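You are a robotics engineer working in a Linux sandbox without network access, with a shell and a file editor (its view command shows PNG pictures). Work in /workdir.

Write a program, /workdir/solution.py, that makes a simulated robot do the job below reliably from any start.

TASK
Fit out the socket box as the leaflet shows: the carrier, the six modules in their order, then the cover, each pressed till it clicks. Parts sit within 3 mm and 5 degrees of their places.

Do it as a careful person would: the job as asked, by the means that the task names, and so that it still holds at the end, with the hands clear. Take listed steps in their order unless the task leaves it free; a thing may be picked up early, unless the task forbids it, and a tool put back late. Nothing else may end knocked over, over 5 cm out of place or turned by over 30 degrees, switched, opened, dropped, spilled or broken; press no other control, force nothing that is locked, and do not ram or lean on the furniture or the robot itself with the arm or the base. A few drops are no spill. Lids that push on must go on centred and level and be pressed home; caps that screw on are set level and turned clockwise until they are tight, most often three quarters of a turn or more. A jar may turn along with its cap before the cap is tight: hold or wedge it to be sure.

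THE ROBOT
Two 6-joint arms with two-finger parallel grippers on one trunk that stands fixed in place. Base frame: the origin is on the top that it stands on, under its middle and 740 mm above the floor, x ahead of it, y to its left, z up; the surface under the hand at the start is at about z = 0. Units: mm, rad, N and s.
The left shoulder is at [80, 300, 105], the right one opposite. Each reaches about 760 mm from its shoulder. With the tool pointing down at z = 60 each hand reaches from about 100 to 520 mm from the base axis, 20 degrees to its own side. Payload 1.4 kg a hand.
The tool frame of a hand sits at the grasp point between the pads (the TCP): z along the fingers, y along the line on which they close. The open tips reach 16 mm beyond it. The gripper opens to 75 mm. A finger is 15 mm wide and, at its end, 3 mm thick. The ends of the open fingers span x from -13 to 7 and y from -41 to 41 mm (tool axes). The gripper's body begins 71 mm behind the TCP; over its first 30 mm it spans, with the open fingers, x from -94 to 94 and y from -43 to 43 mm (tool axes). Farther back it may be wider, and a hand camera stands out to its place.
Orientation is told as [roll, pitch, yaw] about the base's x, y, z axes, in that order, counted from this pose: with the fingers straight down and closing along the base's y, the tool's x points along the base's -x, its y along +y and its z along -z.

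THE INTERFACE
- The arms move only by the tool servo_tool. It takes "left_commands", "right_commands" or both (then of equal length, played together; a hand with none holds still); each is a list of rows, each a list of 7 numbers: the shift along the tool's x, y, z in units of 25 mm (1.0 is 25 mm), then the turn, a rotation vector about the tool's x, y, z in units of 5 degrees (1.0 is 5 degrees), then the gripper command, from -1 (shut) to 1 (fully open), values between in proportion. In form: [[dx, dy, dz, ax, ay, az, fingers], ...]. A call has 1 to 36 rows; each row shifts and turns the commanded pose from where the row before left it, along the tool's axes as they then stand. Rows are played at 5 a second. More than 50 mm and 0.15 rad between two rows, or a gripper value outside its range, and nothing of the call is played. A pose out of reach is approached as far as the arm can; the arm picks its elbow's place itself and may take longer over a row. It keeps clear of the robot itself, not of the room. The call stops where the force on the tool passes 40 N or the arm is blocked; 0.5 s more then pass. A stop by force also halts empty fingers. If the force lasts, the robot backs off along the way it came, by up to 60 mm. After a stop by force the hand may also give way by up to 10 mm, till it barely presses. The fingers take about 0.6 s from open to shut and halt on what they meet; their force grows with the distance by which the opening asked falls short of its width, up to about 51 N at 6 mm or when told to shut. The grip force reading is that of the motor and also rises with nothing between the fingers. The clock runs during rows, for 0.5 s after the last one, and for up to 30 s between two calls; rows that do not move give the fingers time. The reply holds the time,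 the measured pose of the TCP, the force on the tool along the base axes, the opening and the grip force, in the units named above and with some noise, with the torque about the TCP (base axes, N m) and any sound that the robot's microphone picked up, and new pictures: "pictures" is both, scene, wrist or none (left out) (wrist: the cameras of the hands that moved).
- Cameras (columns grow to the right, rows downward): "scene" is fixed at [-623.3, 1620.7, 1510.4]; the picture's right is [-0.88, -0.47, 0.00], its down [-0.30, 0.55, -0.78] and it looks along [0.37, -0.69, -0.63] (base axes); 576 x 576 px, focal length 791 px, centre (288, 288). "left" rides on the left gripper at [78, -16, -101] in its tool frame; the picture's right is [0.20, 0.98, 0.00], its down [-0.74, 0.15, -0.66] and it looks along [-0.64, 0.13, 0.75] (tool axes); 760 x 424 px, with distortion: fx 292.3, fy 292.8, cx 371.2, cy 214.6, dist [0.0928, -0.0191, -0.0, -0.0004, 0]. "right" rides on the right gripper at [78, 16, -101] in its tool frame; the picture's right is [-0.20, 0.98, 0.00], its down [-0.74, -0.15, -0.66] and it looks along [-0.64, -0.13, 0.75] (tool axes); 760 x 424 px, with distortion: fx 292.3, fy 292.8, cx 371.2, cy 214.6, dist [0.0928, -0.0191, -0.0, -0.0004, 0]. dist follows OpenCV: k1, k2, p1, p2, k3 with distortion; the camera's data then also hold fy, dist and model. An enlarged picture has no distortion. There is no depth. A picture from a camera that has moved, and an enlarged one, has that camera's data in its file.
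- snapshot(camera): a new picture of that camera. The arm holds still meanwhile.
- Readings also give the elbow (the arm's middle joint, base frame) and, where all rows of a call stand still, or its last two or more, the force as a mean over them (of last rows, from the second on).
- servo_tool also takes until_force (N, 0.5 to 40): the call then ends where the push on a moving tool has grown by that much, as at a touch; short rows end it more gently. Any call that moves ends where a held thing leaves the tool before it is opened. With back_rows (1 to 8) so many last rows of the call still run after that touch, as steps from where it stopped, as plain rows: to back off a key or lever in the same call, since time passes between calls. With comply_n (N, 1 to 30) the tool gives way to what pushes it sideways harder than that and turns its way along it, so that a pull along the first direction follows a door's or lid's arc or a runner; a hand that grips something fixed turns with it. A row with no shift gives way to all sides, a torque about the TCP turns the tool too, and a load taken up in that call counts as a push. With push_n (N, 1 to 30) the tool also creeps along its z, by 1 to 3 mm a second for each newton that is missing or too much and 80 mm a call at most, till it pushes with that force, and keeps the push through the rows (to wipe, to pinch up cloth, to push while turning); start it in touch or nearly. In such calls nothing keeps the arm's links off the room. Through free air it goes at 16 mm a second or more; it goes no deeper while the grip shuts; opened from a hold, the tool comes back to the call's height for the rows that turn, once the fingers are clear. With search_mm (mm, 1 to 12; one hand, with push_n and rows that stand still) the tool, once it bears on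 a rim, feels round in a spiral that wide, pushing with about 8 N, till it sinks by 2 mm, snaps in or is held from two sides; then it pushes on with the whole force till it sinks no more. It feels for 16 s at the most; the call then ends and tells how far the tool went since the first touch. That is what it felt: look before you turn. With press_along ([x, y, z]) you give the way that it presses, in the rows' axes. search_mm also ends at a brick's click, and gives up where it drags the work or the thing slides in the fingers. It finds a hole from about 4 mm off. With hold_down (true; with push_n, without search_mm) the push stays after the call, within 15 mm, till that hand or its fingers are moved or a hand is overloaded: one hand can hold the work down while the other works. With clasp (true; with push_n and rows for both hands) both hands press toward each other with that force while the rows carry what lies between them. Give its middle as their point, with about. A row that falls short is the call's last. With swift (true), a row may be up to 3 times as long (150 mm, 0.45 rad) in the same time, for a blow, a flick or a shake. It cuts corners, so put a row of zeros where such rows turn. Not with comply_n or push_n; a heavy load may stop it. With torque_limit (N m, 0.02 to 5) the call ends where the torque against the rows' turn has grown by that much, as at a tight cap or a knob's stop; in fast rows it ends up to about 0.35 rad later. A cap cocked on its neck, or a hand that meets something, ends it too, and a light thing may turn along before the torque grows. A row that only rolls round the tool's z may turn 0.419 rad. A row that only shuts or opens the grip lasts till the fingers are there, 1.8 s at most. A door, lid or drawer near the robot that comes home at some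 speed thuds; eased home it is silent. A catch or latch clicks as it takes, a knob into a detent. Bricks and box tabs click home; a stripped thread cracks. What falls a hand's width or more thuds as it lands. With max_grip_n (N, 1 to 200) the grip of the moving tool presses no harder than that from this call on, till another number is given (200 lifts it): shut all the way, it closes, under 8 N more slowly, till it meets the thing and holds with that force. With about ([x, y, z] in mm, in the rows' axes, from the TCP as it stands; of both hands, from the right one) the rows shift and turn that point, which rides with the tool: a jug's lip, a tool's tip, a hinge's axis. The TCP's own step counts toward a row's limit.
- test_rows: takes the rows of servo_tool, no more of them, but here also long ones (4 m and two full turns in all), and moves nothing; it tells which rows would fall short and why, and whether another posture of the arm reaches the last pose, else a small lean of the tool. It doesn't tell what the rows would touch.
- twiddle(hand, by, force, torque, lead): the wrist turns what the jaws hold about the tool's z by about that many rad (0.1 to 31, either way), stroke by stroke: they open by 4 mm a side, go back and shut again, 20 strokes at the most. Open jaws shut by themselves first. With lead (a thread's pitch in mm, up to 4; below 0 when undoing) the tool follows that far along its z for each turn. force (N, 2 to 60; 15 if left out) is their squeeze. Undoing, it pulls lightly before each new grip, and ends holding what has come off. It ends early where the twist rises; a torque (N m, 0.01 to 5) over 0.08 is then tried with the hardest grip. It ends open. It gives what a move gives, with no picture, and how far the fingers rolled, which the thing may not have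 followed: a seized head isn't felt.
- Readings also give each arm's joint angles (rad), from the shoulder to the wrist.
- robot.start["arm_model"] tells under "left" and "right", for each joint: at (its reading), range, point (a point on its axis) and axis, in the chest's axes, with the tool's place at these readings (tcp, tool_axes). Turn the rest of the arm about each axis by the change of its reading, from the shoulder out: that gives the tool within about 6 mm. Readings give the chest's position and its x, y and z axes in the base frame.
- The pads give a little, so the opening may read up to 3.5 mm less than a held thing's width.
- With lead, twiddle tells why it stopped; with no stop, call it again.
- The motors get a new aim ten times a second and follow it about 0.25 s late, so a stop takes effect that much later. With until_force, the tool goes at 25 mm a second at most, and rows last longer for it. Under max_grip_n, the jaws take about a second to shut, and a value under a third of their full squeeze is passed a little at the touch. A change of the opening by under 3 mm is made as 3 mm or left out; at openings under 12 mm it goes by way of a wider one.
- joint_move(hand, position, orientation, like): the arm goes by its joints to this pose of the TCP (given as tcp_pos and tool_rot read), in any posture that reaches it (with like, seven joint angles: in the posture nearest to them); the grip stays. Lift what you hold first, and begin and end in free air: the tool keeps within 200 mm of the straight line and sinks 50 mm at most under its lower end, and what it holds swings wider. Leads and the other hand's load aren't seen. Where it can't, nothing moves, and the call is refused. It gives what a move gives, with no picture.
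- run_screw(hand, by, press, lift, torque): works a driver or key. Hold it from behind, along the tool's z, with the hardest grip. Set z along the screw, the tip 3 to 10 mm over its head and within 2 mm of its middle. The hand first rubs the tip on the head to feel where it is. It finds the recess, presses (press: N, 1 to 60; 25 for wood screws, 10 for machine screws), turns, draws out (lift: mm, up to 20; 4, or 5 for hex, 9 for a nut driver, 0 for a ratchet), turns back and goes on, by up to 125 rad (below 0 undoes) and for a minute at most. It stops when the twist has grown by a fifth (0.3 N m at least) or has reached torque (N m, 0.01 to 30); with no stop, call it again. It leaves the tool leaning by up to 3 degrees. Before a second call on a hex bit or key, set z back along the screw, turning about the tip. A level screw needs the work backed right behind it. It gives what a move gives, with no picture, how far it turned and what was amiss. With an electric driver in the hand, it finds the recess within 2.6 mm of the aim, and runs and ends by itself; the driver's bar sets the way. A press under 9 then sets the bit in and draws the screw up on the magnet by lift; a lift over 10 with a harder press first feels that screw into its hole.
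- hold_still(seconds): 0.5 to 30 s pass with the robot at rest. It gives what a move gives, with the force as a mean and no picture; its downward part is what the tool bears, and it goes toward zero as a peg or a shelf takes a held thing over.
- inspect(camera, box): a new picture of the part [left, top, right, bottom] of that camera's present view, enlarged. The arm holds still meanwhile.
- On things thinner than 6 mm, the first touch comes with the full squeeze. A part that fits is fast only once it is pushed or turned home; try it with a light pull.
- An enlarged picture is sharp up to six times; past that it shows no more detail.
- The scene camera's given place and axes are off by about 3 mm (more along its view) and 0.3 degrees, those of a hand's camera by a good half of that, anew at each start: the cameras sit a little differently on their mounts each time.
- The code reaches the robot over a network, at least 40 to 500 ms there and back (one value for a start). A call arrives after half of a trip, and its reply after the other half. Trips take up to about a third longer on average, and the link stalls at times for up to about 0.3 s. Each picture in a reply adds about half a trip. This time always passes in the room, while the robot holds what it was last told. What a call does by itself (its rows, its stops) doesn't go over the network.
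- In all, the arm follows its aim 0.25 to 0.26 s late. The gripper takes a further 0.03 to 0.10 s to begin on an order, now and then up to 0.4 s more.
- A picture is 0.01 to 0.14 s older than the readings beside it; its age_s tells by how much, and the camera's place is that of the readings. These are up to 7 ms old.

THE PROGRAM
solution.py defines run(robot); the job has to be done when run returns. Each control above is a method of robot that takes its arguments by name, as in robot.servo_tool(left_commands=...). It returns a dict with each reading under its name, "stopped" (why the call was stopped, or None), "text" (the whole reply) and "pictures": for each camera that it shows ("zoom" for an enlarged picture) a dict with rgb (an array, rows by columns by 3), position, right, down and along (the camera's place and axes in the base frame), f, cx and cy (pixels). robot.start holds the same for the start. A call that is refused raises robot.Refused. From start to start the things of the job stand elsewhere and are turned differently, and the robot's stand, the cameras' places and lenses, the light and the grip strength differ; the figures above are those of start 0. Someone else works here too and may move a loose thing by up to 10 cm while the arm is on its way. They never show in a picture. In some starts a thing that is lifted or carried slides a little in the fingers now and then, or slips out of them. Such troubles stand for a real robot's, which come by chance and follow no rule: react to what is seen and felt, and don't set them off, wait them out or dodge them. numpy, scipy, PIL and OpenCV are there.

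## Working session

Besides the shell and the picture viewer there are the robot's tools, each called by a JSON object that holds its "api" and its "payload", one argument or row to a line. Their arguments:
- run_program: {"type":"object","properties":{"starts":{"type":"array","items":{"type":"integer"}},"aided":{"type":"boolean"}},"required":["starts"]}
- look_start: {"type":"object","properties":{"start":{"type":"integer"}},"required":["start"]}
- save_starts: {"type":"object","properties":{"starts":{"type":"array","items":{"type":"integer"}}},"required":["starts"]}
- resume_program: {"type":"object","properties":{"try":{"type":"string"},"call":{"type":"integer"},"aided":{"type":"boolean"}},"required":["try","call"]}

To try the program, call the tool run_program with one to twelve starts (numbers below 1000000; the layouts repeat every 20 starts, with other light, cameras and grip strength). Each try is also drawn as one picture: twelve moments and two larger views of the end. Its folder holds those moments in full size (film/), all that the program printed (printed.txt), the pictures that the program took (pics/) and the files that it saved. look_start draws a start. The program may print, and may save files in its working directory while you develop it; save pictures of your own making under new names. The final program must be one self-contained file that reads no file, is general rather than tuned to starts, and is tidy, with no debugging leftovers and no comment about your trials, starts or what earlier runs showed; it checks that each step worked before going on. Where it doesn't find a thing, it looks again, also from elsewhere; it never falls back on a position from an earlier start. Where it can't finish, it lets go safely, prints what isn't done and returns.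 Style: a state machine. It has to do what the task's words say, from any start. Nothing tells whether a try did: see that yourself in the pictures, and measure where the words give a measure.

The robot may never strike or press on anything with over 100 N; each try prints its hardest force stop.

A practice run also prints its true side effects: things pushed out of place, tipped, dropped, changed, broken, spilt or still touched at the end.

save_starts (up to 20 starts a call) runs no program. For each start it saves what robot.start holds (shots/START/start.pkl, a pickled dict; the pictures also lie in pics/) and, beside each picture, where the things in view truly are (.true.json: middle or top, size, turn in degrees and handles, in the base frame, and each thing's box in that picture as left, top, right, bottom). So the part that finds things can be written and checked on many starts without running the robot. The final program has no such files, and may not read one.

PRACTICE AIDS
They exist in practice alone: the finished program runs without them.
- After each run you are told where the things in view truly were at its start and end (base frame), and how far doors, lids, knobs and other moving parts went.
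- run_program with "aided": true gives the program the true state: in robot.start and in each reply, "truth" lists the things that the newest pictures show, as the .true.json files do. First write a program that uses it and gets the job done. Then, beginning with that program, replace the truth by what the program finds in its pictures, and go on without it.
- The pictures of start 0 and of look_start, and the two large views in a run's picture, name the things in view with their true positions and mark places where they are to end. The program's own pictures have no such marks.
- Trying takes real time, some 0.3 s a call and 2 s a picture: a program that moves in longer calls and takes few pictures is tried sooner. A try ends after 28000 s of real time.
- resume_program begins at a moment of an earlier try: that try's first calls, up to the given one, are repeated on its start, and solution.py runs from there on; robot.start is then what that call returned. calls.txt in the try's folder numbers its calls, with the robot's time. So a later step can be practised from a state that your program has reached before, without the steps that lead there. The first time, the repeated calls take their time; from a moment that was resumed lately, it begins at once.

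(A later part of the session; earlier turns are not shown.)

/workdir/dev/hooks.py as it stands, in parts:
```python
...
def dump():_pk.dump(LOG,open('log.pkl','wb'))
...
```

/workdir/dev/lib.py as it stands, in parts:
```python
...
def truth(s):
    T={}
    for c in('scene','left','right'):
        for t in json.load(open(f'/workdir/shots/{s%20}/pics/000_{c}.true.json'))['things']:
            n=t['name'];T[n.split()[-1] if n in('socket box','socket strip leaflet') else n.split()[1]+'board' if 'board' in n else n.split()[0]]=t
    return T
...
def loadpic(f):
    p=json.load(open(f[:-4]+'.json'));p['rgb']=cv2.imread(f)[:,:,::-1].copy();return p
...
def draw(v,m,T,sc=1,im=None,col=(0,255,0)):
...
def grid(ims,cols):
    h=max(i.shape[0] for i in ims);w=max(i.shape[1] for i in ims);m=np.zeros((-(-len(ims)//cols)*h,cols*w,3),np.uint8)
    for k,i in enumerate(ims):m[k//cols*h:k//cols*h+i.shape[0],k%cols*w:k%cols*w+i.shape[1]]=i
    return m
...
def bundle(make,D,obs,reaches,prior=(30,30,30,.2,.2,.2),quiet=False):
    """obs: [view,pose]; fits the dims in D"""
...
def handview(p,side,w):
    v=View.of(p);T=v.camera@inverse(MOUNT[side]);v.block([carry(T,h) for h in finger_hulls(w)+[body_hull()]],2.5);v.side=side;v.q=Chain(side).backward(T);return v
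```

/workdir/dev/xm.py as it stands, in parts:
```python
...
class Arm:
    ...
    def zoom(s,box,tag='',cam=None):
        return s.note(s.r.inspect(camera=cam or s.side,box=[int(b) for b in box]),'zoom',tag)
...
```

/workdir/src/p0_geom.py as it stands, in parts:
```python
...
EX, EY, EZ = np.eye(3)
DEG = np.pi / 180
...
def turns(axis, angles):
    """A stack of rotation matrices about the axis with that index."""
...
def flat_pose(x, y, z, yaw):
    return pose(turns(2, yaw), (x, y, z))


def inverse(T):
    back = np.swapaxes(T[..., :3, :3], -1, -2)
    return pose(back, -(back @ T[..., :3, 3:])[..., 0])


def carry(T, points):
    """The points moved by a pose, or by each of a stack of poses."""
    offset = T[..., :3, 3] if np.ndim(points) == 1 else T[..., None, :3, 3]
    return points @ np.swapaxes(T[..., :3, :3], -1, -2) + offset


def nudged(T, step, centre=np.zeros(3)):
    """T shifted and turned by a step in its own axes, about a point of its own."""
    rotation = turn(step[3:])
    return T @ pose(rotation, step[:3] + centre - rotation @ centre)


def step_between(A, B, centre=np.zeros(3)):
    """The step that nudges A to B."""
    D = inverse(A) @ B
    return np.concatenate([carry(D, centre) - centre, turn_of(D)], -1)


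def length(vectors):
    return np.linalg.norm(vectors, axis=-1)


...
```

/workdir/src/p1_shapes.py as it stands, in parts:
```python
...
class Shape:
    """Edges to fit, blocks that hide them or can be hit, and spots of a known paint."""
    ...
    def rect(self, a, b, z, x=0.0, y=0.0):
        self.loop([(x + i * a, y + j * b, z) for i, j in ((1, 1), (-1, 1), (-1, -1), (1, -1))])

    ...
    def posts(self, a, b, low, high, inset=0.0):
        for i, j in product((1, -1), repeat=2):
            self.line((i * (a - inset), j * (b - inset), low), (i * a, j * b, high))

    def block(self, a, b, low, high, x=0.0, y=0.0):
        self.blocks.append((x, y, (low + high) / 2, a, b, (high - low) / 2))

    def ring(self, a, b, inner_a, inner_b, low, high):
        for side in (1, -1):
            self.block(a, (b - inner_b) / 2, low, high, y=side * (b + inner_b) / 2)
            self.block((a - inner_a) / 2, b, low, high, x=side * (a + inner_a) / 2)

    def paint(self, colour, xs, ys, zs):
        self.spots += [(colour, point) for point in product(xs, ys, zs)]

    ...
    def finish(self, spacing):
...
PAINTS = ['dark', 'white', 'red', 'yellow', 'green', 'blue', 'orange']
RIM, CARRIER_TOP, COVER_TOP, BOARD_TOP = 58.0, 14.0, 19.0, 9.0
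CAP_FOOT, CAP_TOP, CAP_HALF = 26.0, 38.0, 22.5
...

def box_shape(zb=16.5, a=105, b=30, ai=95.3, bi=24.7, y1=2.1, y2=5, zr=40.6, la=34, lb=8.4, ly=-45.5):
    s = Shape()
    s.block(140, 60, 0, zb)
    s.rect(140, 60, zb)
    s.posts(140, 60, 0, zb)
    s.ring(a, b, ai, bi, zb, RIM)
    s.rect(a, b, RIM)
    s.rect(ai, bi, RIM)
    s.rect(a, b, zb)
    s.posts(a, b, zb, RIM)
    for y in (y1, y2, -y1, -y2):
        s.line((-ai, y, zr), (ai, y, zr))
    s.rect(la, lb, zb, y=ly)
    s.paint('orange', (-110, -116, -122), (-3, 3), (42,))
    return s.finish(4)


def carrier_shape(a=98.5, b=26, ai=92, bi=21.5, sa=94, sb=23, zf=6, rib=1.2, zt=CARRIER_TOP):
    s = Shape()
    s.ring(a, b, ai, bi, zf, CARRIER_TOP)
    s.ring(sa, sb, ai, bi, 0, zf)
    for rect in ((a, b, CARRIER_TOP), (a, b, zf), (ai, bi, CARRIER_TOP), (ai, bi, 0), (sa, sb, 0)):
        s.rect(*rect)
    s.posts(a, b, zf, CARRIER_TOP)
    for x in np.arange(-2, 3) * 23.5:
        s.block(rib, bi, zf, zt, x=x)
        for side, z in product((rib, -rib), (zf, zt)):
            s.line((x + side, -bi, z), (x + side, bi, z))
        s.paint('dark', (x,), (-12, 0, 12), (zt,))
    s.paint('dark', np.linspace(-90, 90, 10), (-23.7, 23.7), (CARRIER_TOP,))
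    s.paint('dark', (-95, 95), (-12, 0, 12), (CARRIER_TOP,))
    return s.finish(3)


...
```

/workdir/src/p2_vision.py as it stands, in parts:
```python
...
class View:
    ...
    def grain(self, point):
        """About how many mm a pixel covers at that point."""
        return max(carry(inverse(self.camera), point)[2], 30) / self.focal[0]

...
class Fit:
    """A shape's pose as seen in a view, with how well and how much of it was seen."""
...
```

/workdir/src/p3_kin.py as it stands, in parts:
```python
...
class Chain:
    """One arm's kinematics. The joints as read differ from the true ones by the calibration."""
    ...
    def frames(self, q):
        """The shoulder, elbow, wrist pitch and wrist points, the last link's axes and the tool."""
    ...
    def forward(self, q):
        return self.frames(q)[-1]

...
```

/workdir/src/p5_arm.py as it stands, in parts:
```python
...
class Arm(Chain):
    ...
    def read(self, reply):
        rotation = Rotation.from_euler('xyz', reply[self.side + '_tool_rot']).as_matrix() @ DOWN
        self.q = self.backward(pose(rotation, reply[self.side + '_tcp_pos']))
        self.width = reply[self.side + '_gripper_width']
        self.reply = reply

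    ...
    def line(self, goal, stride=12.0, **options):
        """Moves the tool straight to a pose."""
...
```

{"api": "run_program", "payload": {
  "starts": [21,29],
  "aided": true
}}

```text
start 21: the program crashed; ended at 325 s after 156 calls; force stops 0; side effects: none; picture: runs/013_start21/film.png
truly, at the start (base frame, mm): socket box middle [315.0, 24.0, 29.0], turned -130.0 degrees; carrier frame middle [238.0, 281.0, 16.0], turned 144.0 degrees; white power socket middle [400.0, -332.0, 28.0], turned 165.0 degrees; black rocker module middle [229.0, -170.0, 20.0], turned 163.0 degrees; yellow charger module middle [293.0, -194.0, 20.0], turned 120.0 degrees; green pilot light middle [380.0, -195.0, 29.0], turned -90.0 degrees; blue dimmer module middle [336.0, -291.0, 20.0], turned 12.0 degrees; red power socket middle [254.0, -275.0, 28.0], turned 135.0 degrees; cover frame middle [439.0, 385.0, 19.0], turned 54.0 degrees; socket cover board middle [333.0, 322.0, 5.0], turned -93.0 degrees; socket module board middle [330.0, -270.0, 5.0], turned -90.0 degrees; socket strip leaflet middle [574.0, 39.0, 133.0], turned -88.0 degrees
truly, at the end (base frame, mm): socket box middle [315.0, 24.0, 29.0], turned -130.0 degrees; carrier frame middle [238.0, 281.0, 16.0], turned 144.0 degrees; white power socket middle [400.0, -332.0, 28.0], turned 165.0 degrees; green pilot light middle [380.0, -195.0, 29.0], turned -90.0 degrees; blue dimmer module middle [336.0, -291.0, 20.0], turned 12.0 degrees; cover frame middle [439.0, 385.0, 19.0], turned 54.0 degrees; socket module board middle [330.0, -270.0, 5.0], turned -90.0 degrees; socket cover board middle [333.0, 322.0, 5.0], turned -93.0 degrees
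[ 23.4] box [-1.52  1.28 -0.27] tilt 0/0 yaw 0.5
[ 23.4] leaflet [ 3.71 11.26  0.  ] tilt 0/0 yaw 0.5
[ 23.4] moduleboard [232.84 213.89  -0.5 ] tilt 0/0 yaw 2.8
[ 23.4] coverboard [-4.29  3.94 -0.5 ] tilt 0/0 yaw -0.0
[ 23.4] carrier [-2.81  0.81 -0.44] tilt 0/0 yaw 0.0
[ 23.4] white [-2.47 -1.51  2.87] tilt 3/0 yaw 89.3
[ 23.4] black [-7.21 -4.11 11.79] tilt 90/106 yaw -61.2
[ 23.4] yellow [-2.34  1.04 -0.83] tilt 84/85 yaw -3.5
[ 23.4] green [ 0.23 -0.81 -3.46] tilt 0/0 yaw 2.7
[ 23.4] blue [-0.42  0.36 -1.3 ] tilt 86/85 yaw 4.7
[ 23.4] red [-1.35  0.21 -0.89] tilt 2/0 yaw -89.5
[ 23.4] cover [-5.29  3.6  -1.33] tilt 1/0 yaw 0.0
[ 23.4] miss [2.3 2.9 2.8 1.9 1.5 3.4 4.8 3.9 2.2 2.3 1.  2.8 6.  2.8 4.2 2.4 2.8 3.4 5.1 4.3]
[ 23.4] left [-0.04  0.22 -0.67  0.95 -0.73  2.34  0.58  0.02  0.21] [ 1.54 -2.27 -1.92 -0.18  0.14  0.33] [[  3.97  14.91  11.95  13.62   6.18   8.67]
 [ -6.33 -10.23 -23.49 -12.14 -16.84 -10.18]]
[ 23.4] right [ 0.1  -0.86  0.39  0.16 -1.22  0.57  0.14  0.22  0.27] [-0.48 -0.83  1.62 -0.    0.83  0.1 ] [[  6.86  15.74  14.32  13.95   9.73  12.35]
 [ -7.17 -15.31 -17.77 -20.71 -12.11  -9.92]]
Traceback (most recent call last):
  File "solution.py", line 1319, in run
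    job.travel(arm,goal);job.sight_box(arm.look_at(carry(room.box, room.box_shape.corners)))
    ~~~~~~~~~~^^^^^^^^^^
  File "solution.py", line 1181, in travel
    arm.follow(corners)
    ~~~~~~~~~~^^^^^^^^^
  File "solution.py", line 1008, in follow
    said = self.play(np.vstack([aims, aims[-1]]), **options)
  File "solution.py", line 976, in play
    self.read(self.robot.servo_tool(**{self.side + '_commands': rows.tolist()}, **options))
              ~~~~~~~~~~~~~~~~~~~~~^^^^^^^^^^^^^^^^^^^^^^^^^^^^^^^^^^^^^^^^^^^^^^^^^^^^^^^
Refused: row 1 steps farther than a row can; nothing moved

start 29: the program ran to its end; ended at 561 s after 351 calls; force stops 0; side effects: none; picture: runs/013_start29/film.png
truly, at the start (base frame, mm): socket box middle [293.0, 83.0, 29.0], turned -93.0 degrees; carrier frame middle [161.0, 301.0, 13.0], turned -91.0 degrees; white power socket middle [365.0, -318.0, 28.0], turned 166.0 degrees; black rocker module middle [271.0, -116.0, 20.0], turned 102.0 degrees; yellow charger module middle [380.0, -192.0, 20.0], turned 37.0 degrees; green pilot light middle [269.0, -213.0, 20.0], turned 85.0 degrees; blue dimmer module middle [180.0, -108.0, 17.0], turned 177.0 degrees; red power socket middle [190.0, -186.0, 28.0], turned 178.0 degrees; cover frame middle [394.0, 423.0, 18.0], turned -23.0 degrees; socket module board middle [286.0, -212.0, 5.0], turned -93.0 degrees; socket cover board middle [275.0, 377.0, 5.0], turned -92.0 degrees; socket strip leaflet middle [525.0, 77.0, 133.0], turned -92.0 degrees
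truly, at the end (base frame, mm): socket box middle [293.0, 83.0, 29.0], turned -93.0 degrees; carrier frame middle [161.0, 301.0, 13.0], turned -91.0 degrees; white power socket middle [365.0, -318.0, 28.0], turned 166.0 degrees; yellow charger module middle [380.0, -192.0, 20.0], turned 37.0 degrees; blue dimmer module middle [180.0, -108.0, 17.0], turned 177.0 degrees; cover frame middle [394.0, 423.0, 18.0], turned -23.0 degrees; socket cover board middle [275.0, 377.0, 5.0], turned -92.0 degrees; socket module board middle [286.0, -212.0, 5.0], turned -93.0 degrees
2 -0.5   1.09  0.46 -0.36  0.34  0.4   0.63] [ 0.13  0.2  -0.02 -0.43  0.82 -0.04] [[  6.28  18.46  13.13  18.04  12.45  13.42]
 [ -3.62 -12.23 -27.83 -16.43 -13.95  -8.8 ]]
[ 44.6] creep 0 -6.999999999999979 [-22.5 -22.9 -22.9 -23.  -23.  -23.1 -21.6 -21.6 -22.  -19.9 -20.  -19.7 -19.7 -19.7 -19.7 -18.7 -19.2 -17.6 -15.7 -15.6 -14.3 -14.3 -13.8 -13.9 -13.7 -10.8]
[ 44.6] creep 1 26.00000000000005 [-32.9 -33.  -32.8 -31.5 -29.  -29.1 -26.7 -26.8 -23.  -23.4 -23.4 -20.6 -20.6 -17.3 -11.5 -11.   -9.7  -7.6  -8.8  -5.9  -6.   -2.   -2.    1.    1.    4.8]
[ 44.7] creep 3 26.00000000000002 [-38.3 -36.8 -36.8 -36.8 -36.9 -36.3 -33.7 -33.6 -33.1 -33.4 -27.  -25.5 -25.9 -24.  -23.9 -20.6 -15.2 -15.2  -8.7  -8.6  -6.3  -4.6  -3.8   1.    1.9   3.6]
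[ 44.8] creep 4 26.000000000000043 [-27.6 -27.4 -23.8 -23.8 -23.7 -20.7 -20.7 -20.7 -16.4 -15.5 -13.5 -11.5 -10.4  -9.5  -6.5  -6.5  -2.3  -0.3   2.6   2.6   6.8   5.8   9.9   9.9  12.7  14.7]
[ 54.6] box [ 9.72 -5.39 -0.77] tilt 0/0 yaw -1.7
[ 54.6] leaflet [20.41 -3.52  0.  ] tilt 0/0 yaw -0.4
[ 54.6] moduleboard [234.4  164.01  -0.5 ] tilt 0/0 yaw -2.3
[ 54.6] coverboard [  4.93 -62.83  -0.5 ] tilt 0/0 yaw 88.4
[ 54.6] carrier [21.44 -3.49  3.7 ] tilt 8/10 yaw -2.8
[ 54.6] white [ -8.33 -10.27  -1.28] tilt 1/0 yaw 89.3
[ 54.6] black [ 0.71 -6.38  1.02] tilt 85/85 yaw -12.3
[ 54.6] yellow [  1.59 -13.57  -3.17] tilt 90/85 yaw 82.5
[ 54.6] green [-3.02 -5.95  0.38] tilt 84/85 yaw -14.4
[ 54.6] blue [-1.86 -1.12  4.06] tilt 82/82 yaw -11.0
[ 54.6] red [ 3.44 -8.06 -5.55] tilt 3/0 yaw 0.7
[ 54.6] cover [24.4  -9.19 -3.33] tilt 5/4 yaw -3.3
[ 54.6] miss [ 2.1  2.2  3.3  4.5  4.3  4.6  8.   5.6  3.2  5.8  2.5  6.5  4.6  4.6  2.4  3.6  5.   5.8  4.3  2.4  1.8  3.   4.8  2.6  2.1  2.9  1.7  1.8  5.8  5.6  6.5  3.5  1.8  3.2  2.4  2.6  2.1
  2.6  2.5  8.8  6.5  2.3 13.8  3.6  5.6  4.5  5.   2.9  4.9  3.8  4.9  2.6  5.1  5.1  1.5  3.   9.5  1.5  7.   3.4  2.1  4.6  3.7  3.5  3.7  5.9  7.1  3.9  4.2  6.   5.5  6.5  9.9  5.
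 10.   5.7  4.8  3.4  2.5  1.6  3.4  5.9  8.   3.4  3.8  3.9  7.8  3.7  4.7  4.4  5.9  1.4  5.8  2.1  2.7  9.7  4.4]
[ 54.6] left [-2.24 -0.32 -0.53 -4.32  3.13 -5.28  0.45  0.52 -0.4 ] [-0.93 -0.34 -3.78  0.47  0.27 -0.35] [[ -5.74  18.19  -0.93  24.26  15.53   1.64]
 [ -7.57  -4.82 -35.5   -3.2   -9.23 -11.57]]
[ 54.6] right [-2.13  0.21 -0.01  0.67  0.41 -0.48  0.31  0.07  1.41] [ 0.49  0.87 -0.38 -0.19  0.8  -0.1 ] [[  8.81  19.02  11.33  15.99  18.93  16.35]
 [ -3.59 -10.89 -26.66 -14.99 -14.9   -8.89]]
```

```bash
cd /workdir; cat > dev/c1.py <<'E'
exec(open('/workdir/dev/lib.py').read())
from scipy.optimize import least_squares
K6=np.array([1,1,1,57.3,57.3,57.3])
def load(run):
    return [e for e in pickle.load(open(f'/workdir/runs/{run}/log.pkl','rb')) if e['tag']=='cal'][0]
def axes(ch,q):
    sh,el,pi,wr,last,tool=ch.frames(q);H=turns(2,q[:,0]);ax=[H[:,:,2],H[:,:,1],H[:,:,1],H[:,:,1],last[:,:,2],tool[:,:3,2]]
    pts=[sh*0+ch.base,sh,el,pi,wr,wr];return ax,pts,(sh,el,pi,wr,tool)
def torques(ch,q,com=(-30,0,-120)):
    ax,pts,(sh,el,pi,wr,tool)=axes(ch,q)
    ms=[(1.2,(sh+el)/2,1),(.9,(el+pi)/2,2),(.45,(pi+wr)/2,3),(.4,wr,4),(.8,carry(tool,np.array(com,float)),5)]
    return np.stack([sum((m*9.81e-3*(np.cross(p-pts[j],-EZ)*ax[j]).sum(1) for m,p,k in ms if k>=j),np.zeros(len(q))) for j in range(6)],1)
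def fit(E,side,terms,verbose=False,com=(-30,0,-120),t0=.03):
    S=[s for s in E['s'] if s[0]==side];ch=Chain(side);q,cam,seen,cen,W=(np.array(c) for c in list(zip(*S))[1:]);tq=torques(ch,q,com)
    t=E['truth']['box'];sizes=dict(off=(6,.04),flex=(6,.03),back=(6,.02),mount=(6,np.array([2,2,2,.01,.01,.01])),gain=(6,.03),base=(6,np.array([3,3,3,.01,.01,.01])),sin=(12,.02),dirn=(6,.02))
    pri=np.concatenate([np.ones(sizes[k][0])*sizes[k][1] for k in terms]);dq=np.sign(np.diff(q,axis=0,prepend=q[:1]))
    def split(x):
        o={};i=4
        for k in terms:o[k]=x[i:i+sizes[k][0]];i+=sizes[k][0]
        return o
    def res(x,raw=False):
        P=split(x);z=np.zeros(6);qq=q+P.get('off',z)+P.get('flex',z)*tq+P.get('back',z)*np.tanh(tq/t0)+P.get('gain',z)*q+P.get('dirn',z)*dq
        if 'sin' in P:qq=qq+P['sin'][:6]*np.sin(2*q)+P['sin'][6:]*np.cos(2*q)
        T=nudged(np.eye(4),P.get('base',z))@nudged(ch.forward(qq),P.get('mount',z))@E['mount'][side]@seen
        d=step_between(T,flat_pose(*x[:4]),cen[0])
        if raw:return d
        r=(W@d[...,None])[...,0];return np.r_[r.ravel(),x[4:]/pri,x[2],(x[:2]-t['centre'][:2])/.5,(x[3]-t['yaw']*DEG)/.005]
    x0=np.r_[t['centre'][:2],0,t['yaw']*DEG,0*pri];r=least_squares(res,x0,loss='soft_l1',x_scale=np.r_[1,1,1,.01,pri])
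    d=res(r.x,True);n=length(res(r.x)[:6*len(q)].reshape(-1,6))
    print(side,'+'.join(terms),f'cost {r.cost:.0f} med {np.median(n):.2f}','mad',np.median(abs(d),0)*K6*1.48)
    if verbose:
        for k,v in split(r.x).items():print('    ',k,v*K6 if k in('mount','base') else v/DEG)
    return q,tq,d,n
if __name__=='__main__':
  E=load(sys.argv[1])
  for side in('left','right'):
    B=['off','mount']
    for ex in([],['flex'],['back'],['gain'],['base'],['sin'],['dirn'],['flex','back'],['flex','gain'],['flex','back','dirn'],['flex','back','gain','base','sin','dirn']):fit(E,side,B+ex,len(ex)>1)
E
python3 dev/c1.py 013_start29; tail -5 runs/013_start21/calls.txt
```

```text
left off+mount cost 273 med 3.68 mad [1.51 2.25 2.12 1.27 0.59 0.3 ]
left off+mount+flex cost 256 med 3.84 mad [2.03 2.44 1.68 1.3  0.51 0.37]
left off+mount+back cost 264 med 3.56 mad [1.75 2.29 2.1  1.29 0.54 0.31]
left off+mount+gain cost 253 med 3.93 mad [1.84 2.77 1.58 1.34 0.45 0.3 ]
left off+mount+base cost 235 med 3.88 mad [1.18 2.18 2.1  1.33 0.5  0.32]
left off+mount+sin cost 249 med 3.73 mad [1.68 2.56 1.3  1.34 0.5  0.26]
left off+mount+dirn cost 256 med 3.67 mad [1.89 2.37 1.83 1.21 0.45 0.28]
left off+mount+flex+back cost 253 med 3.59 mad [1.89 2.16 1.52 1.24 0.57 0.34]
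     off [-1.44 -1.33 -0.14 -4.38  3.11 -5.55]
     mount [-0.49 -0.37 -5.21  0.49  0.33 -0.11]
     flex [ 0.    0.11  0.15 -0.22  3.09 -0.29]
     back [ 0.    0.29 -0.04  0.07 -0.18  0.09]
left off+mount+flex+gain cost 248 med 3.74 mad [1.79 2.11 1.45 1.27 0.41 0.3 ]
     off [-1.39  0.85 -0.23 -2.1   3.09 -5.55]
     mount [-0.74 -0.63 -4.32  0.52  0.25 -0.1 ]
     flex [-0.   -0.24  0.08 -0.83  1.54  0.28]
     gain [-0.03  2.52 -0.12 -1.43 -0.35 -0.1 ]
left off+mount+flex+back+dirn cost 244 med 3.54 mad [1.91 2.18 1.35 1.23 0.53 0.26]
     off [-1.42 -1.04 -0.48 -4.21  3.16 -5.61]
     mount [-0.63 -0.66 -5.38  0.5   0.25 -0.09]
     flex [ 0.    0.07  0.2  -0.59  2.81 -0.29]
     back [-0.    0.23 -0.12  0.03 -0.15  0.07]
     dirn [-0.09  0.12 -0.02 -0.17 -0.06 -0.13]
left off+mount+flex+back+gain+base+sin+dirn cost 210 med 3.11 mad [1.26 1.82 1.52 1.25 0.47 0.22]
     off [-1.56  0.17 -0.98 -1.85  3.54 -5.47]
     mount [-0.68 -0.82 -3.01  0.45  0.22 -0.09]
     flex [-0.   -0.12  0.17 -1.63  1.16 -0.07]
     back [ 0.   -0.1  -0.23  0.12 -0.08  0.09]
     gain [-0.05  1.18 -0.58 -1.35 -0.05 -0.07]
     base [-13.86  -2.12   0.58  -0.1    0.52   0.61]
     sin [-0.2  -0.2   0.13  0.1   0.06 -0.02  0.2   0.47 -0.48 -0.02 -0.17 -0.08]
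     dirn [-0.1   0.15 -0.05 -0.14 -0.1  -0.1 ]
right off+mount cost 299 med 4.50 mad [1.75 2.94 2.43 1.41 0.41 0.31]
right off+mount+flex cost 287 med 4.47 mad [1.63 2.86 2.4  1.46 0.54 0.32]
right off+mount+back cost 291 med 4.32 mad [1.64 2.72 2.67 1.27 0.42 0.29]
right off+mount+gain cost 283 med 4.60 mad [1.8  3.34 2.37 1.49 0.5  0.34]
right off+mount+base cost 297 med 4.69 mad [1.82 3.1  2.27 1.5  0.43 0.3 ]
right off+mount+sin cost 275 med 4.39 mad [1.91 2.53 2.6  1.38 0.53 0.34]
right off+mount+dirn cost 281 med 4.55 mad [1.41 3.   2.39 1.56 0.4  0.23]
right off+mount+flex+back cost 281 med 4.09 mad [1.42 2.6  2.44 1.29 0.54 0.32]
     off [-0.65 -0.07 -0.16  0.36  0.43 -0.35]
     mount [ 1.04  0.73  0.26 -0.19  0.89 -0.07]
     flex [ 0.    0.07  0.01  0.74  2.58 -0.73]
     back [-0.   -0.02 -0.04  0.57 -0.18 -0.13]
right off+mount+flex+gain cost 277 med 4.31 mad [1.72 3.36 2.07 1.4  0.48 0.31]
     off [-0.2   0.38  0.54  0.82  0.62 -0.45]
     mount [ 0.26  0.22  0.81 -0.05  0.56 -0.04]
     flex [-0.    0.02 -0.21  1.15 -2.2  -3.1 ]
     gain [-0.49  0.78  0.59  0.33 -1.73  0.01]
right off+mount+flex+back+dirn cost 265 med 4.09 mad [1.23 2.54 2.67 1.34 0.53 0.21]
     off [-0.66  0.01  0.53  0.5   0.49 -0.37]
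     mount [ 0.88  0.79 -0.48 -0.18  0.93 -0.07]
     flex [ 0.    0.08 -0.15  0.45  1.68 -0.86]
     back [ 0.    0.    0.13  0.5  -0.05 -0.23]
     dirn [-0.18 -0.05  0.07 -0.14 -0.17 -0.06]
right off+mount+flex+back+gain+base+sin+dirn cost 249 med 3.91 mad [1.65 2.22 2.35 1.06 0.55 0.29]
     off [-0.2   1.01 -0.59 -0.69  0.23 -0.49]
     mount [ 0.4   0.55  0.95 -0.03  0.84 -0.06]
     flex [-0.   -0.06  0.03  0.77 -0.04 -0.74]
     back [-0.    0.24 -0.14  0.45 -0.16 -0.37]
     gain [-0.15  0.76  0.51  0.49  1.04 -0.04]
     base [-0.13 -3.2   2.99  0.24 -0.13 -0.12]
     sin [ 0.01  0.45  0.05  0.52 -1.55 -0.05  0.24  0.49 -0.32 -0.32  0.45  0.14]
     dirn [-0.16 -0.13  0.   -0.12 -0.1  -0.06]
151 315.3 s inspect
152 320.4 s servo_tool
153 320.7 s inspect
154 324.1 s servo_tool
155 324.4 s inspect
```

```bash
cd /workdir; cat > dev/c2.py <<'E'
exec(open('/workdir/dev/c1.py').read().split("if __name__")[0])
def boxobs(run):
    E=load(run);obs=[]
    pics=[(f,json.load(open(f[:-4]+'.json'))) for f in sorted(glob.glob(f'/workdir/runs/{run}/pics/*zoom.png'))]
    for s in E['s']:
        if not s[0]:continue
        cam=Chain(s[0]).forward(s[1])@E['mount'][s[0]]
        for f,j in pics:
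            if length(cam[:3,3]-j['position'])<.3:
                v=handview(loadpic(f),s[0],0);obs.append([v,v.camera@s[3],s]);break
    return E,obs
E
cat > /tmp/a.py <<'E'
exec(open('/workdir/dev/c2.py').read())
E,obs=boxobs('013_start29');print(len(obs));m=box_shape()
ims=[]
for k in(3,20,33,60):
    v,T,s=obs[k];ims+=[bgr(v),draw(v,m,T)];print(v.size,v.grain(T[:3,3]))
cv2.imwrite('/tmp/o.png',grid(ims,2))
E
python3 /tmp/a.py
```

```text
92
[760 422] 0.45813581762381966
[760 422] 0.4527321544049554
[760 422] 0.41780139942802225
[760 422] 0.4665097381599532
```

View /tmp/o.png

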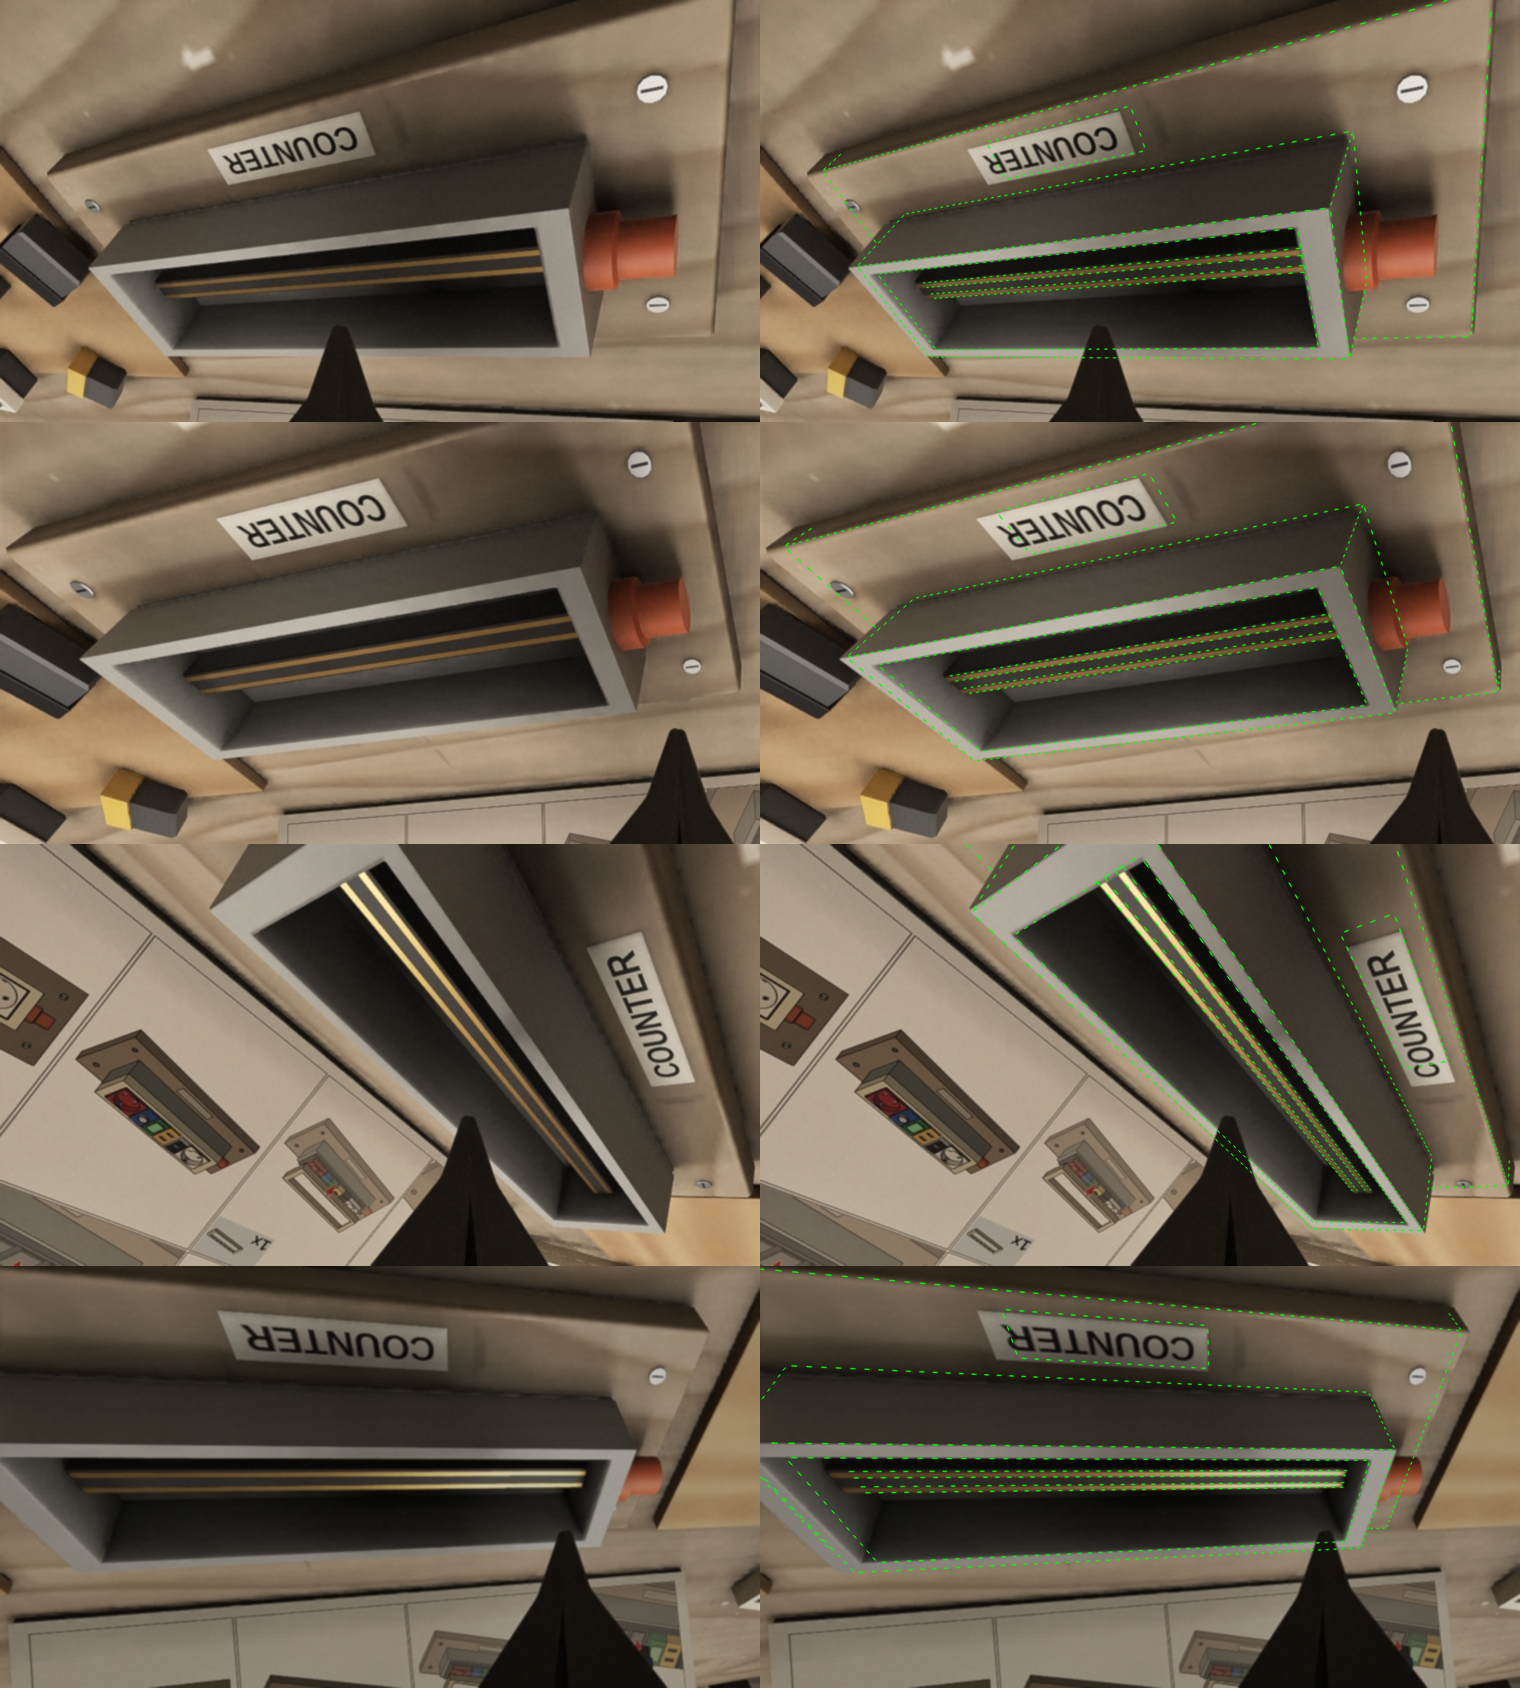

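```bash
cd /workdir; cat > /tmp/a.py <<'E'
exec(open('/workdir/dev/c2.py').read())
E,obs=boxobs('013_start29')
def mk(zb=20,a=105,b=30,ai=95.3,bi=24.7,y1=2.1,y2=5,zr=40.6,la=34,lb=8.4,ly=-45.5,lx=6,pa=140,pb=60,zt=0):
    s = Shape()
    s.block(pa, pb, zt, zb);s.rect(pa, pb, zb);s.rect(pa,pb,zt);s.posts(pa, pb, zt, zb)
    s.ring(a, b, ai, bi, zb, RIM);s.rect(a, b, RIM);s.rect(ai, bi, RIM);s.rect(a, b, zb);s.posts(a, b, zb, RIM)
    for y in (y1, y2, -y1, -y2):s.line((-ai, y, zr), (ai, y, zr))
    s.rect(la, lb, zb, y=ly,x=lx)
    return s.finish(4)
sub=obs[::2]
for zb in(12,16,20,24):
    for lx in (0,6):
        m=mk(zb=zb,lx=lx);print(zb,lx,np.mean([Fit(o[0],m,o[1],(10,10,10,.05,.05,.05),[4,3,2,1,.6],False).edges for o in sub]))
D=dict(zb=20,b=30,ai=95.3,bi=24.7,y1=2.1,y2=5,zr=40.6,la=34,lb=8.4,ly=-45.5,lx=3,pa=140,pb=60,zt=0)
for r in([5,5,4,4],[3,3,2,2],[1.5,1,1,.7,.7]):D=bundle(mk,D,obs,r)
m=mk(**D);ims=[]
for k in(3,20,33,60,70,85):
    v,T,s=obs[k];ims+=[draw(v,m,T)]
cv2.imwrite('/tmp/o.png',grid(ims,2))
E
python3 /tmp/a.py
```

```text
12 0 0.6017947749116654
12 6 0.601922743069944
16 0 0.6349495343974014
16 6 0.6344174726939349
20 0 0.649422772612092
20 6 0.6478195336999787
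24 0 0.6048919562126716
24 6 0.6032570969284413
zb=21.77(0.10) b=29.76(0.06) ai=95.59(0.11) bi=24.92(0.06) y1=2.45(0.05) y2=4.71(0.05) zr=42.48(0.08) la=34.62(0.20) lb=8.11(0.07) ly=-44.77(0.09) lx=0.61(0.21) pa=139.38(0.13) pb=59.22(0.08) zt=2.85(0.19) scores [0.79 0.82 0.84 0.86]
zb=21.68(0.05) b=29.93(0.03) ai=95.58(0.06) bi=24.97(0.03) y1=2.39(0.02) y2=4.72(0.02) zr=42.23(0.04) la=35.23(0.09) lb=8.11(0.04) ly=-44.78(0.05) lx=0.06(0.10) pa=139.42(0.07) pb=59.33(0.04) zt=2.86(0.10) scores [0.75 0.8  0.83 0.86]
zb=21.52(0.02) b=29.98(0.01) ai=95.54(0.02) bi=24.98(0.01) y1=2.39(0.01) y2=4.72(0.01) zr=42.25(0.02) la=35.42(0.04) lb=8.14(0.02) ly=-44.74(0.02) lx=0.12(0.04) pa=139.42(0.03) pb=59.37(0.02) zt=2.91(0.04) scores [0.67 0.74 0.78 0.82]
```

View /tmp/o.png

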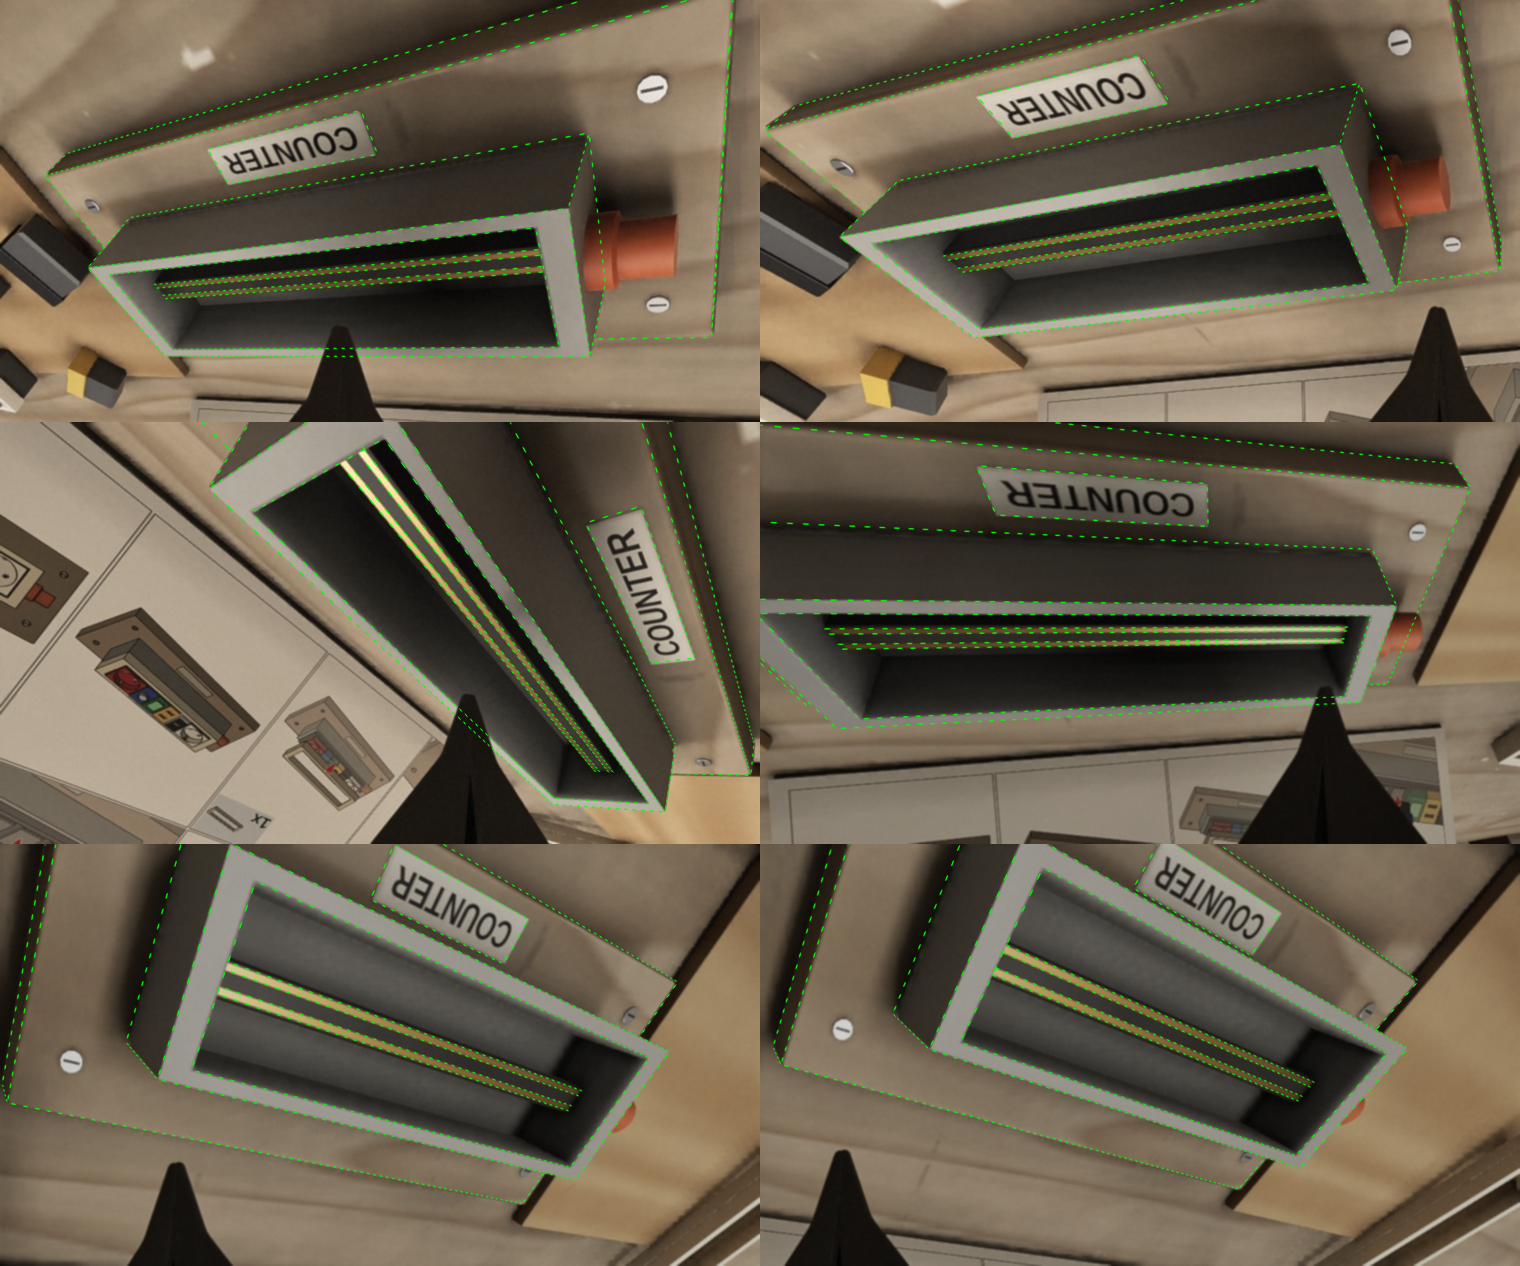

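```bash
cd /workdir; python3 - <<'E'
s=open('src/p1_shapes.py').read()
a=s.index("def box_shape(");b=s.index("def carrier_shape")
s=s[:a]+'''def box_shape():
    s = Shape()
    s.block(139.4, 59.4, 3, PLATE_TOP)
    s.rect(139.4, 59.4, PLATE_TOP)
    s.rect(139.4, 59.4, 3)
    s.posts(139.4, 59.4, 3, PLATE_TOP)
    s.ring(105, 30, 95.5, 25, PLATE_TOP, RIM)
    s.rect(105, 30, RIM)
    s.rect(95.5, 25, RIM)
    s.rect(105, 30, PLATE_TOP)
    s.posts(105, 30, PLATE_TOP, RIM)
    for y in (2.4, 4.7, -2.4, -4.7):
        s.line((-95.5, y, RIM - 15.75), (95.5, y, RIM - 15.75))
    s.rect(35.4, 8.15, PLATE_TOP, y=-44.75)
    s.paint('orange', (-110, -116, -122), (-3, 3), (44,))
    return s.finish(4)


'''+s[b:]
s=s.replace("RIM, CARRIER_TOP, COVER_TOP, BOARD_TOP = 58.0,","RIM, PLATE_TOP, CARRIER_TOP, COVER_TOP, BOARD_TOP = 58.0, 21.5,")
open('src/p1_shapes.py','w').write(s)
s=open('dev/c1.py').read()
s=s.replace("x[4:]/pri,x[2],","x[4:]/pri,x[2]/10,").replace("f'cost {r.cost:.0f} med","f'z {r.x[2]:.1f} cost {r.cost:.0f} med")
open('dev/c1.py','w').write(s)
E
cat >> dev/c2.py <<'E'
def refit(run):
    E,obs=boxobs(run);m=box_shape();S=[]
    for v,T,s in obs:
        f=Fit(v,m,T,(10,10,10,.1,.1,.1),[5,5,4,3,2,1.5,1,.7,.5],False);local=inverse(v.camera)@f.pose
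        back, lever = local[:3, :3].T, carry(local, m.centre)
        spread = np.block([[back, -back @ np.cross(np.eye(3), lever)], [np.zeros((3, 3)), back]])
        cov=np.linalg.inv(0.1 * f.information + np.diag([1e-4] * 3 + [4] * 3)) + spread * np.repeat([.5,.002],3) ** 2 @ spread.T
        if f.edges>.62:S.append((s[0],s[1],s[2],local,m.centre,np.linalg.cholesky(np.linalg.inv(cov)).T))
    print(len(obs),len(S));E['s']=S;return E
E
cat > /tmp/a.py <<'E'
exec(open('/workdir/dev/c2.py').read())
print(truth(9)['box'])
E=refit('013_start29');pickle.dump(E,open('/tmp/E29.pkl','wb'))
for side in('left','right'):
    B=['off','mount']
    for ex in([],['flex'],['back'],['gain'],['base'],['sin'],['dirn'],['flex','back'],['flex','back','dirn'],['flex','back','gain','base','sin','dirn']):fit(E,side,B+ex,len(ex)>2)
E
python3 /tmp/a.py
```

```text
{'name': 'socket box', 'centre': [293.0, 83.0, 29.0], 'size': [280.0, 120.0, 58.0], 'yaw': -93.0, 'tilt': 0, 'foot_top_z': [0.0, 58.0]}
92 92
left off+mount z -3.4 cost 193 med 2.68 mad [0.81 0.81 0.54 0.29 0.29 0.26]
left off+mount+flex z -4.1 cost 177 med 2.45 mad [0.59 0.71 0.44 0.24 0.24 0.25]
left off+mount+back z -4.2 cost 181 med 2.59 mad [0.66 0.73 0.54 0.24 0.29 0.24]
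left off+mount+gain z -1.8 cost 168 med 2.25 mad [0.57 0.66 0.43 0.21 0.2  0.17]
left off+mount+base z -3.4 cost 162 med 2.70 mad [0.79 0.8  0.47 0.27 0.3  0.27]
left off+mount+sin z -2.1 cost 172 med 2.61 mad [0.65 0.69 0.5  0.17 0.19 0.27]
left off+mount+dirn z -2.5 cost 155 med 2.00 mad [0.57 0.61 0.63 0.23 0.28 0.16]
left off+mount+flex+back z -4.5 cost 171 med 2.45 mad [0.75 0.72 0.46 0.22 0.22 0.23]
left off+mount+flex+back+dirn z -2.8 cost 138 med 1.81 mad [0.56 0.73 0.54 0.23 0.21 0.14]
     off [-1.01 -0.77 -0.69 -5.12  3.46 -5.33]
     mount [-0.37 -0.77 -1.12  0.25 -0.17 -0.09]
     flex [-0.    0.04  0.27 -0.01 -0.58  1.18]
     back [-0.    0.18 -0.17 -0.02  0.15  0.02]
     dirn [-0.1  -0.06 -0.06 -0.12 -0.09 -0.15]
left off+mount+flex+back+gain+base+sin+dirn z -2.8 cost 85 med 1.64 mad [0.48 0.69 0.48 0.21 0.15 0.08]
     off [-1.49 -0.25 -0.69 -2.99  3.59 -5.37]
     mount [-0.58 -0.9   0.41  0.27 -0.12 -0.08]
     flex [ 0.    0.04  0.24 -0.47 -0.72  0.84]
     back [ 0.    0.05 -0.17  0.01  0.15  0.03]
     gain [ 0.05  0.43 -0.55 -1.28 -0.31 -0.01]
     base [-13.64  -2.07   0.24  -0.38  -0.51   0.62]
     sin [-0.22 -0.22  0.23 -0.37 -0.07  0.04  0.14  0.1  -0.29 -0.21 -0.19  0.04]
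     dirn [-0.14 -0.06 -0.07 -0.12 -0.09 -0.14]
right off+mount z -0.2 cost 209 med 3.49 mad [1.27 1.17 1.19 0.51 0.22 0.27]
right off+mount+flex z -0.7 cost 197 med 3.38 mad [1.03 1.18 1.21 0.51 0.19 0.25]
right off+mount+back z -0.5 cost 196 med 3.51 mad [1.18 0.98 1.25 0.46 0.22 0.27]
right off+mount+gain z 1.0 cost 187 med 3.38 mad [0.85 1.02 1.55 0.44 0.22 0.21]
right off+mount+base z 4.1 cost 137 med 2.65 mad [0.95 0.78 0.83 0.27 0.18 0.2 ]
right off+mount+sin z 0.9 cost 183 med 3.38 mad [0.85 1.06 1.29 0.4  0.18 0.21]
right off+mount+dirn z 1.9 cost 154 med 2.85 mad [0.68 0.85 1.13 0.43 0.17 0.17]
right off+mount+flex+back z -1.5 cost 187 med 3.38 mad [0.89 1.01 1.2  0.46 0.18 0.27]
right off+mount+flex+back+dirn z 0.7 cost 139 med 2.64 mad [0.62 0.58 1.33 0.43 0.19 0.21]
     off [-0.46  0.21 -1.29  0.9  -0.22 -0.52]
     mount [ 1.05  1.41 -0.41 -0.12  0.12 -0.11]
     flex [-0.    0.04  0.25 -0.1   0.88 -0.4 ]
     back [ 0.    0.05 -0.29  0.25 -0.11  0.08]
     dirn [-0.14 -0.09  0.01 -0.12 -0.17 -0.06]
right off+mount+flex+back+gain+base+sin+dirn z 2.8 cost 58 med 1.30 mad [0.49 0.49 0.38 0.24 0.14 0.08]
     off [-0.61  0.09 -0.22  0.48  0.46 -0.29]
     mount [ 1.12  1.14 -0.15 -0.05  0.13 -0.08]
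     flex [ 0.    0.08  0.07  0.27  0.43 -0.44]
     back [-0.    0.02 -0.06  0.11 -0.05  0.06]
     gain [-0.17 -0.    0.02  0.32  0.37 -0.  ]
     base [ 2.4  -0.8  -0.24 -0.18 -0.99  0.33]
     sin [-0.04 -0.11  0.08  0.06 -0.44  0.05 -0.09  0.06  0.01  0.12 -0.03 -0.06]
     dirn [-0.15 -0.03  0.   -0.08 -0.16 -0.11]
```

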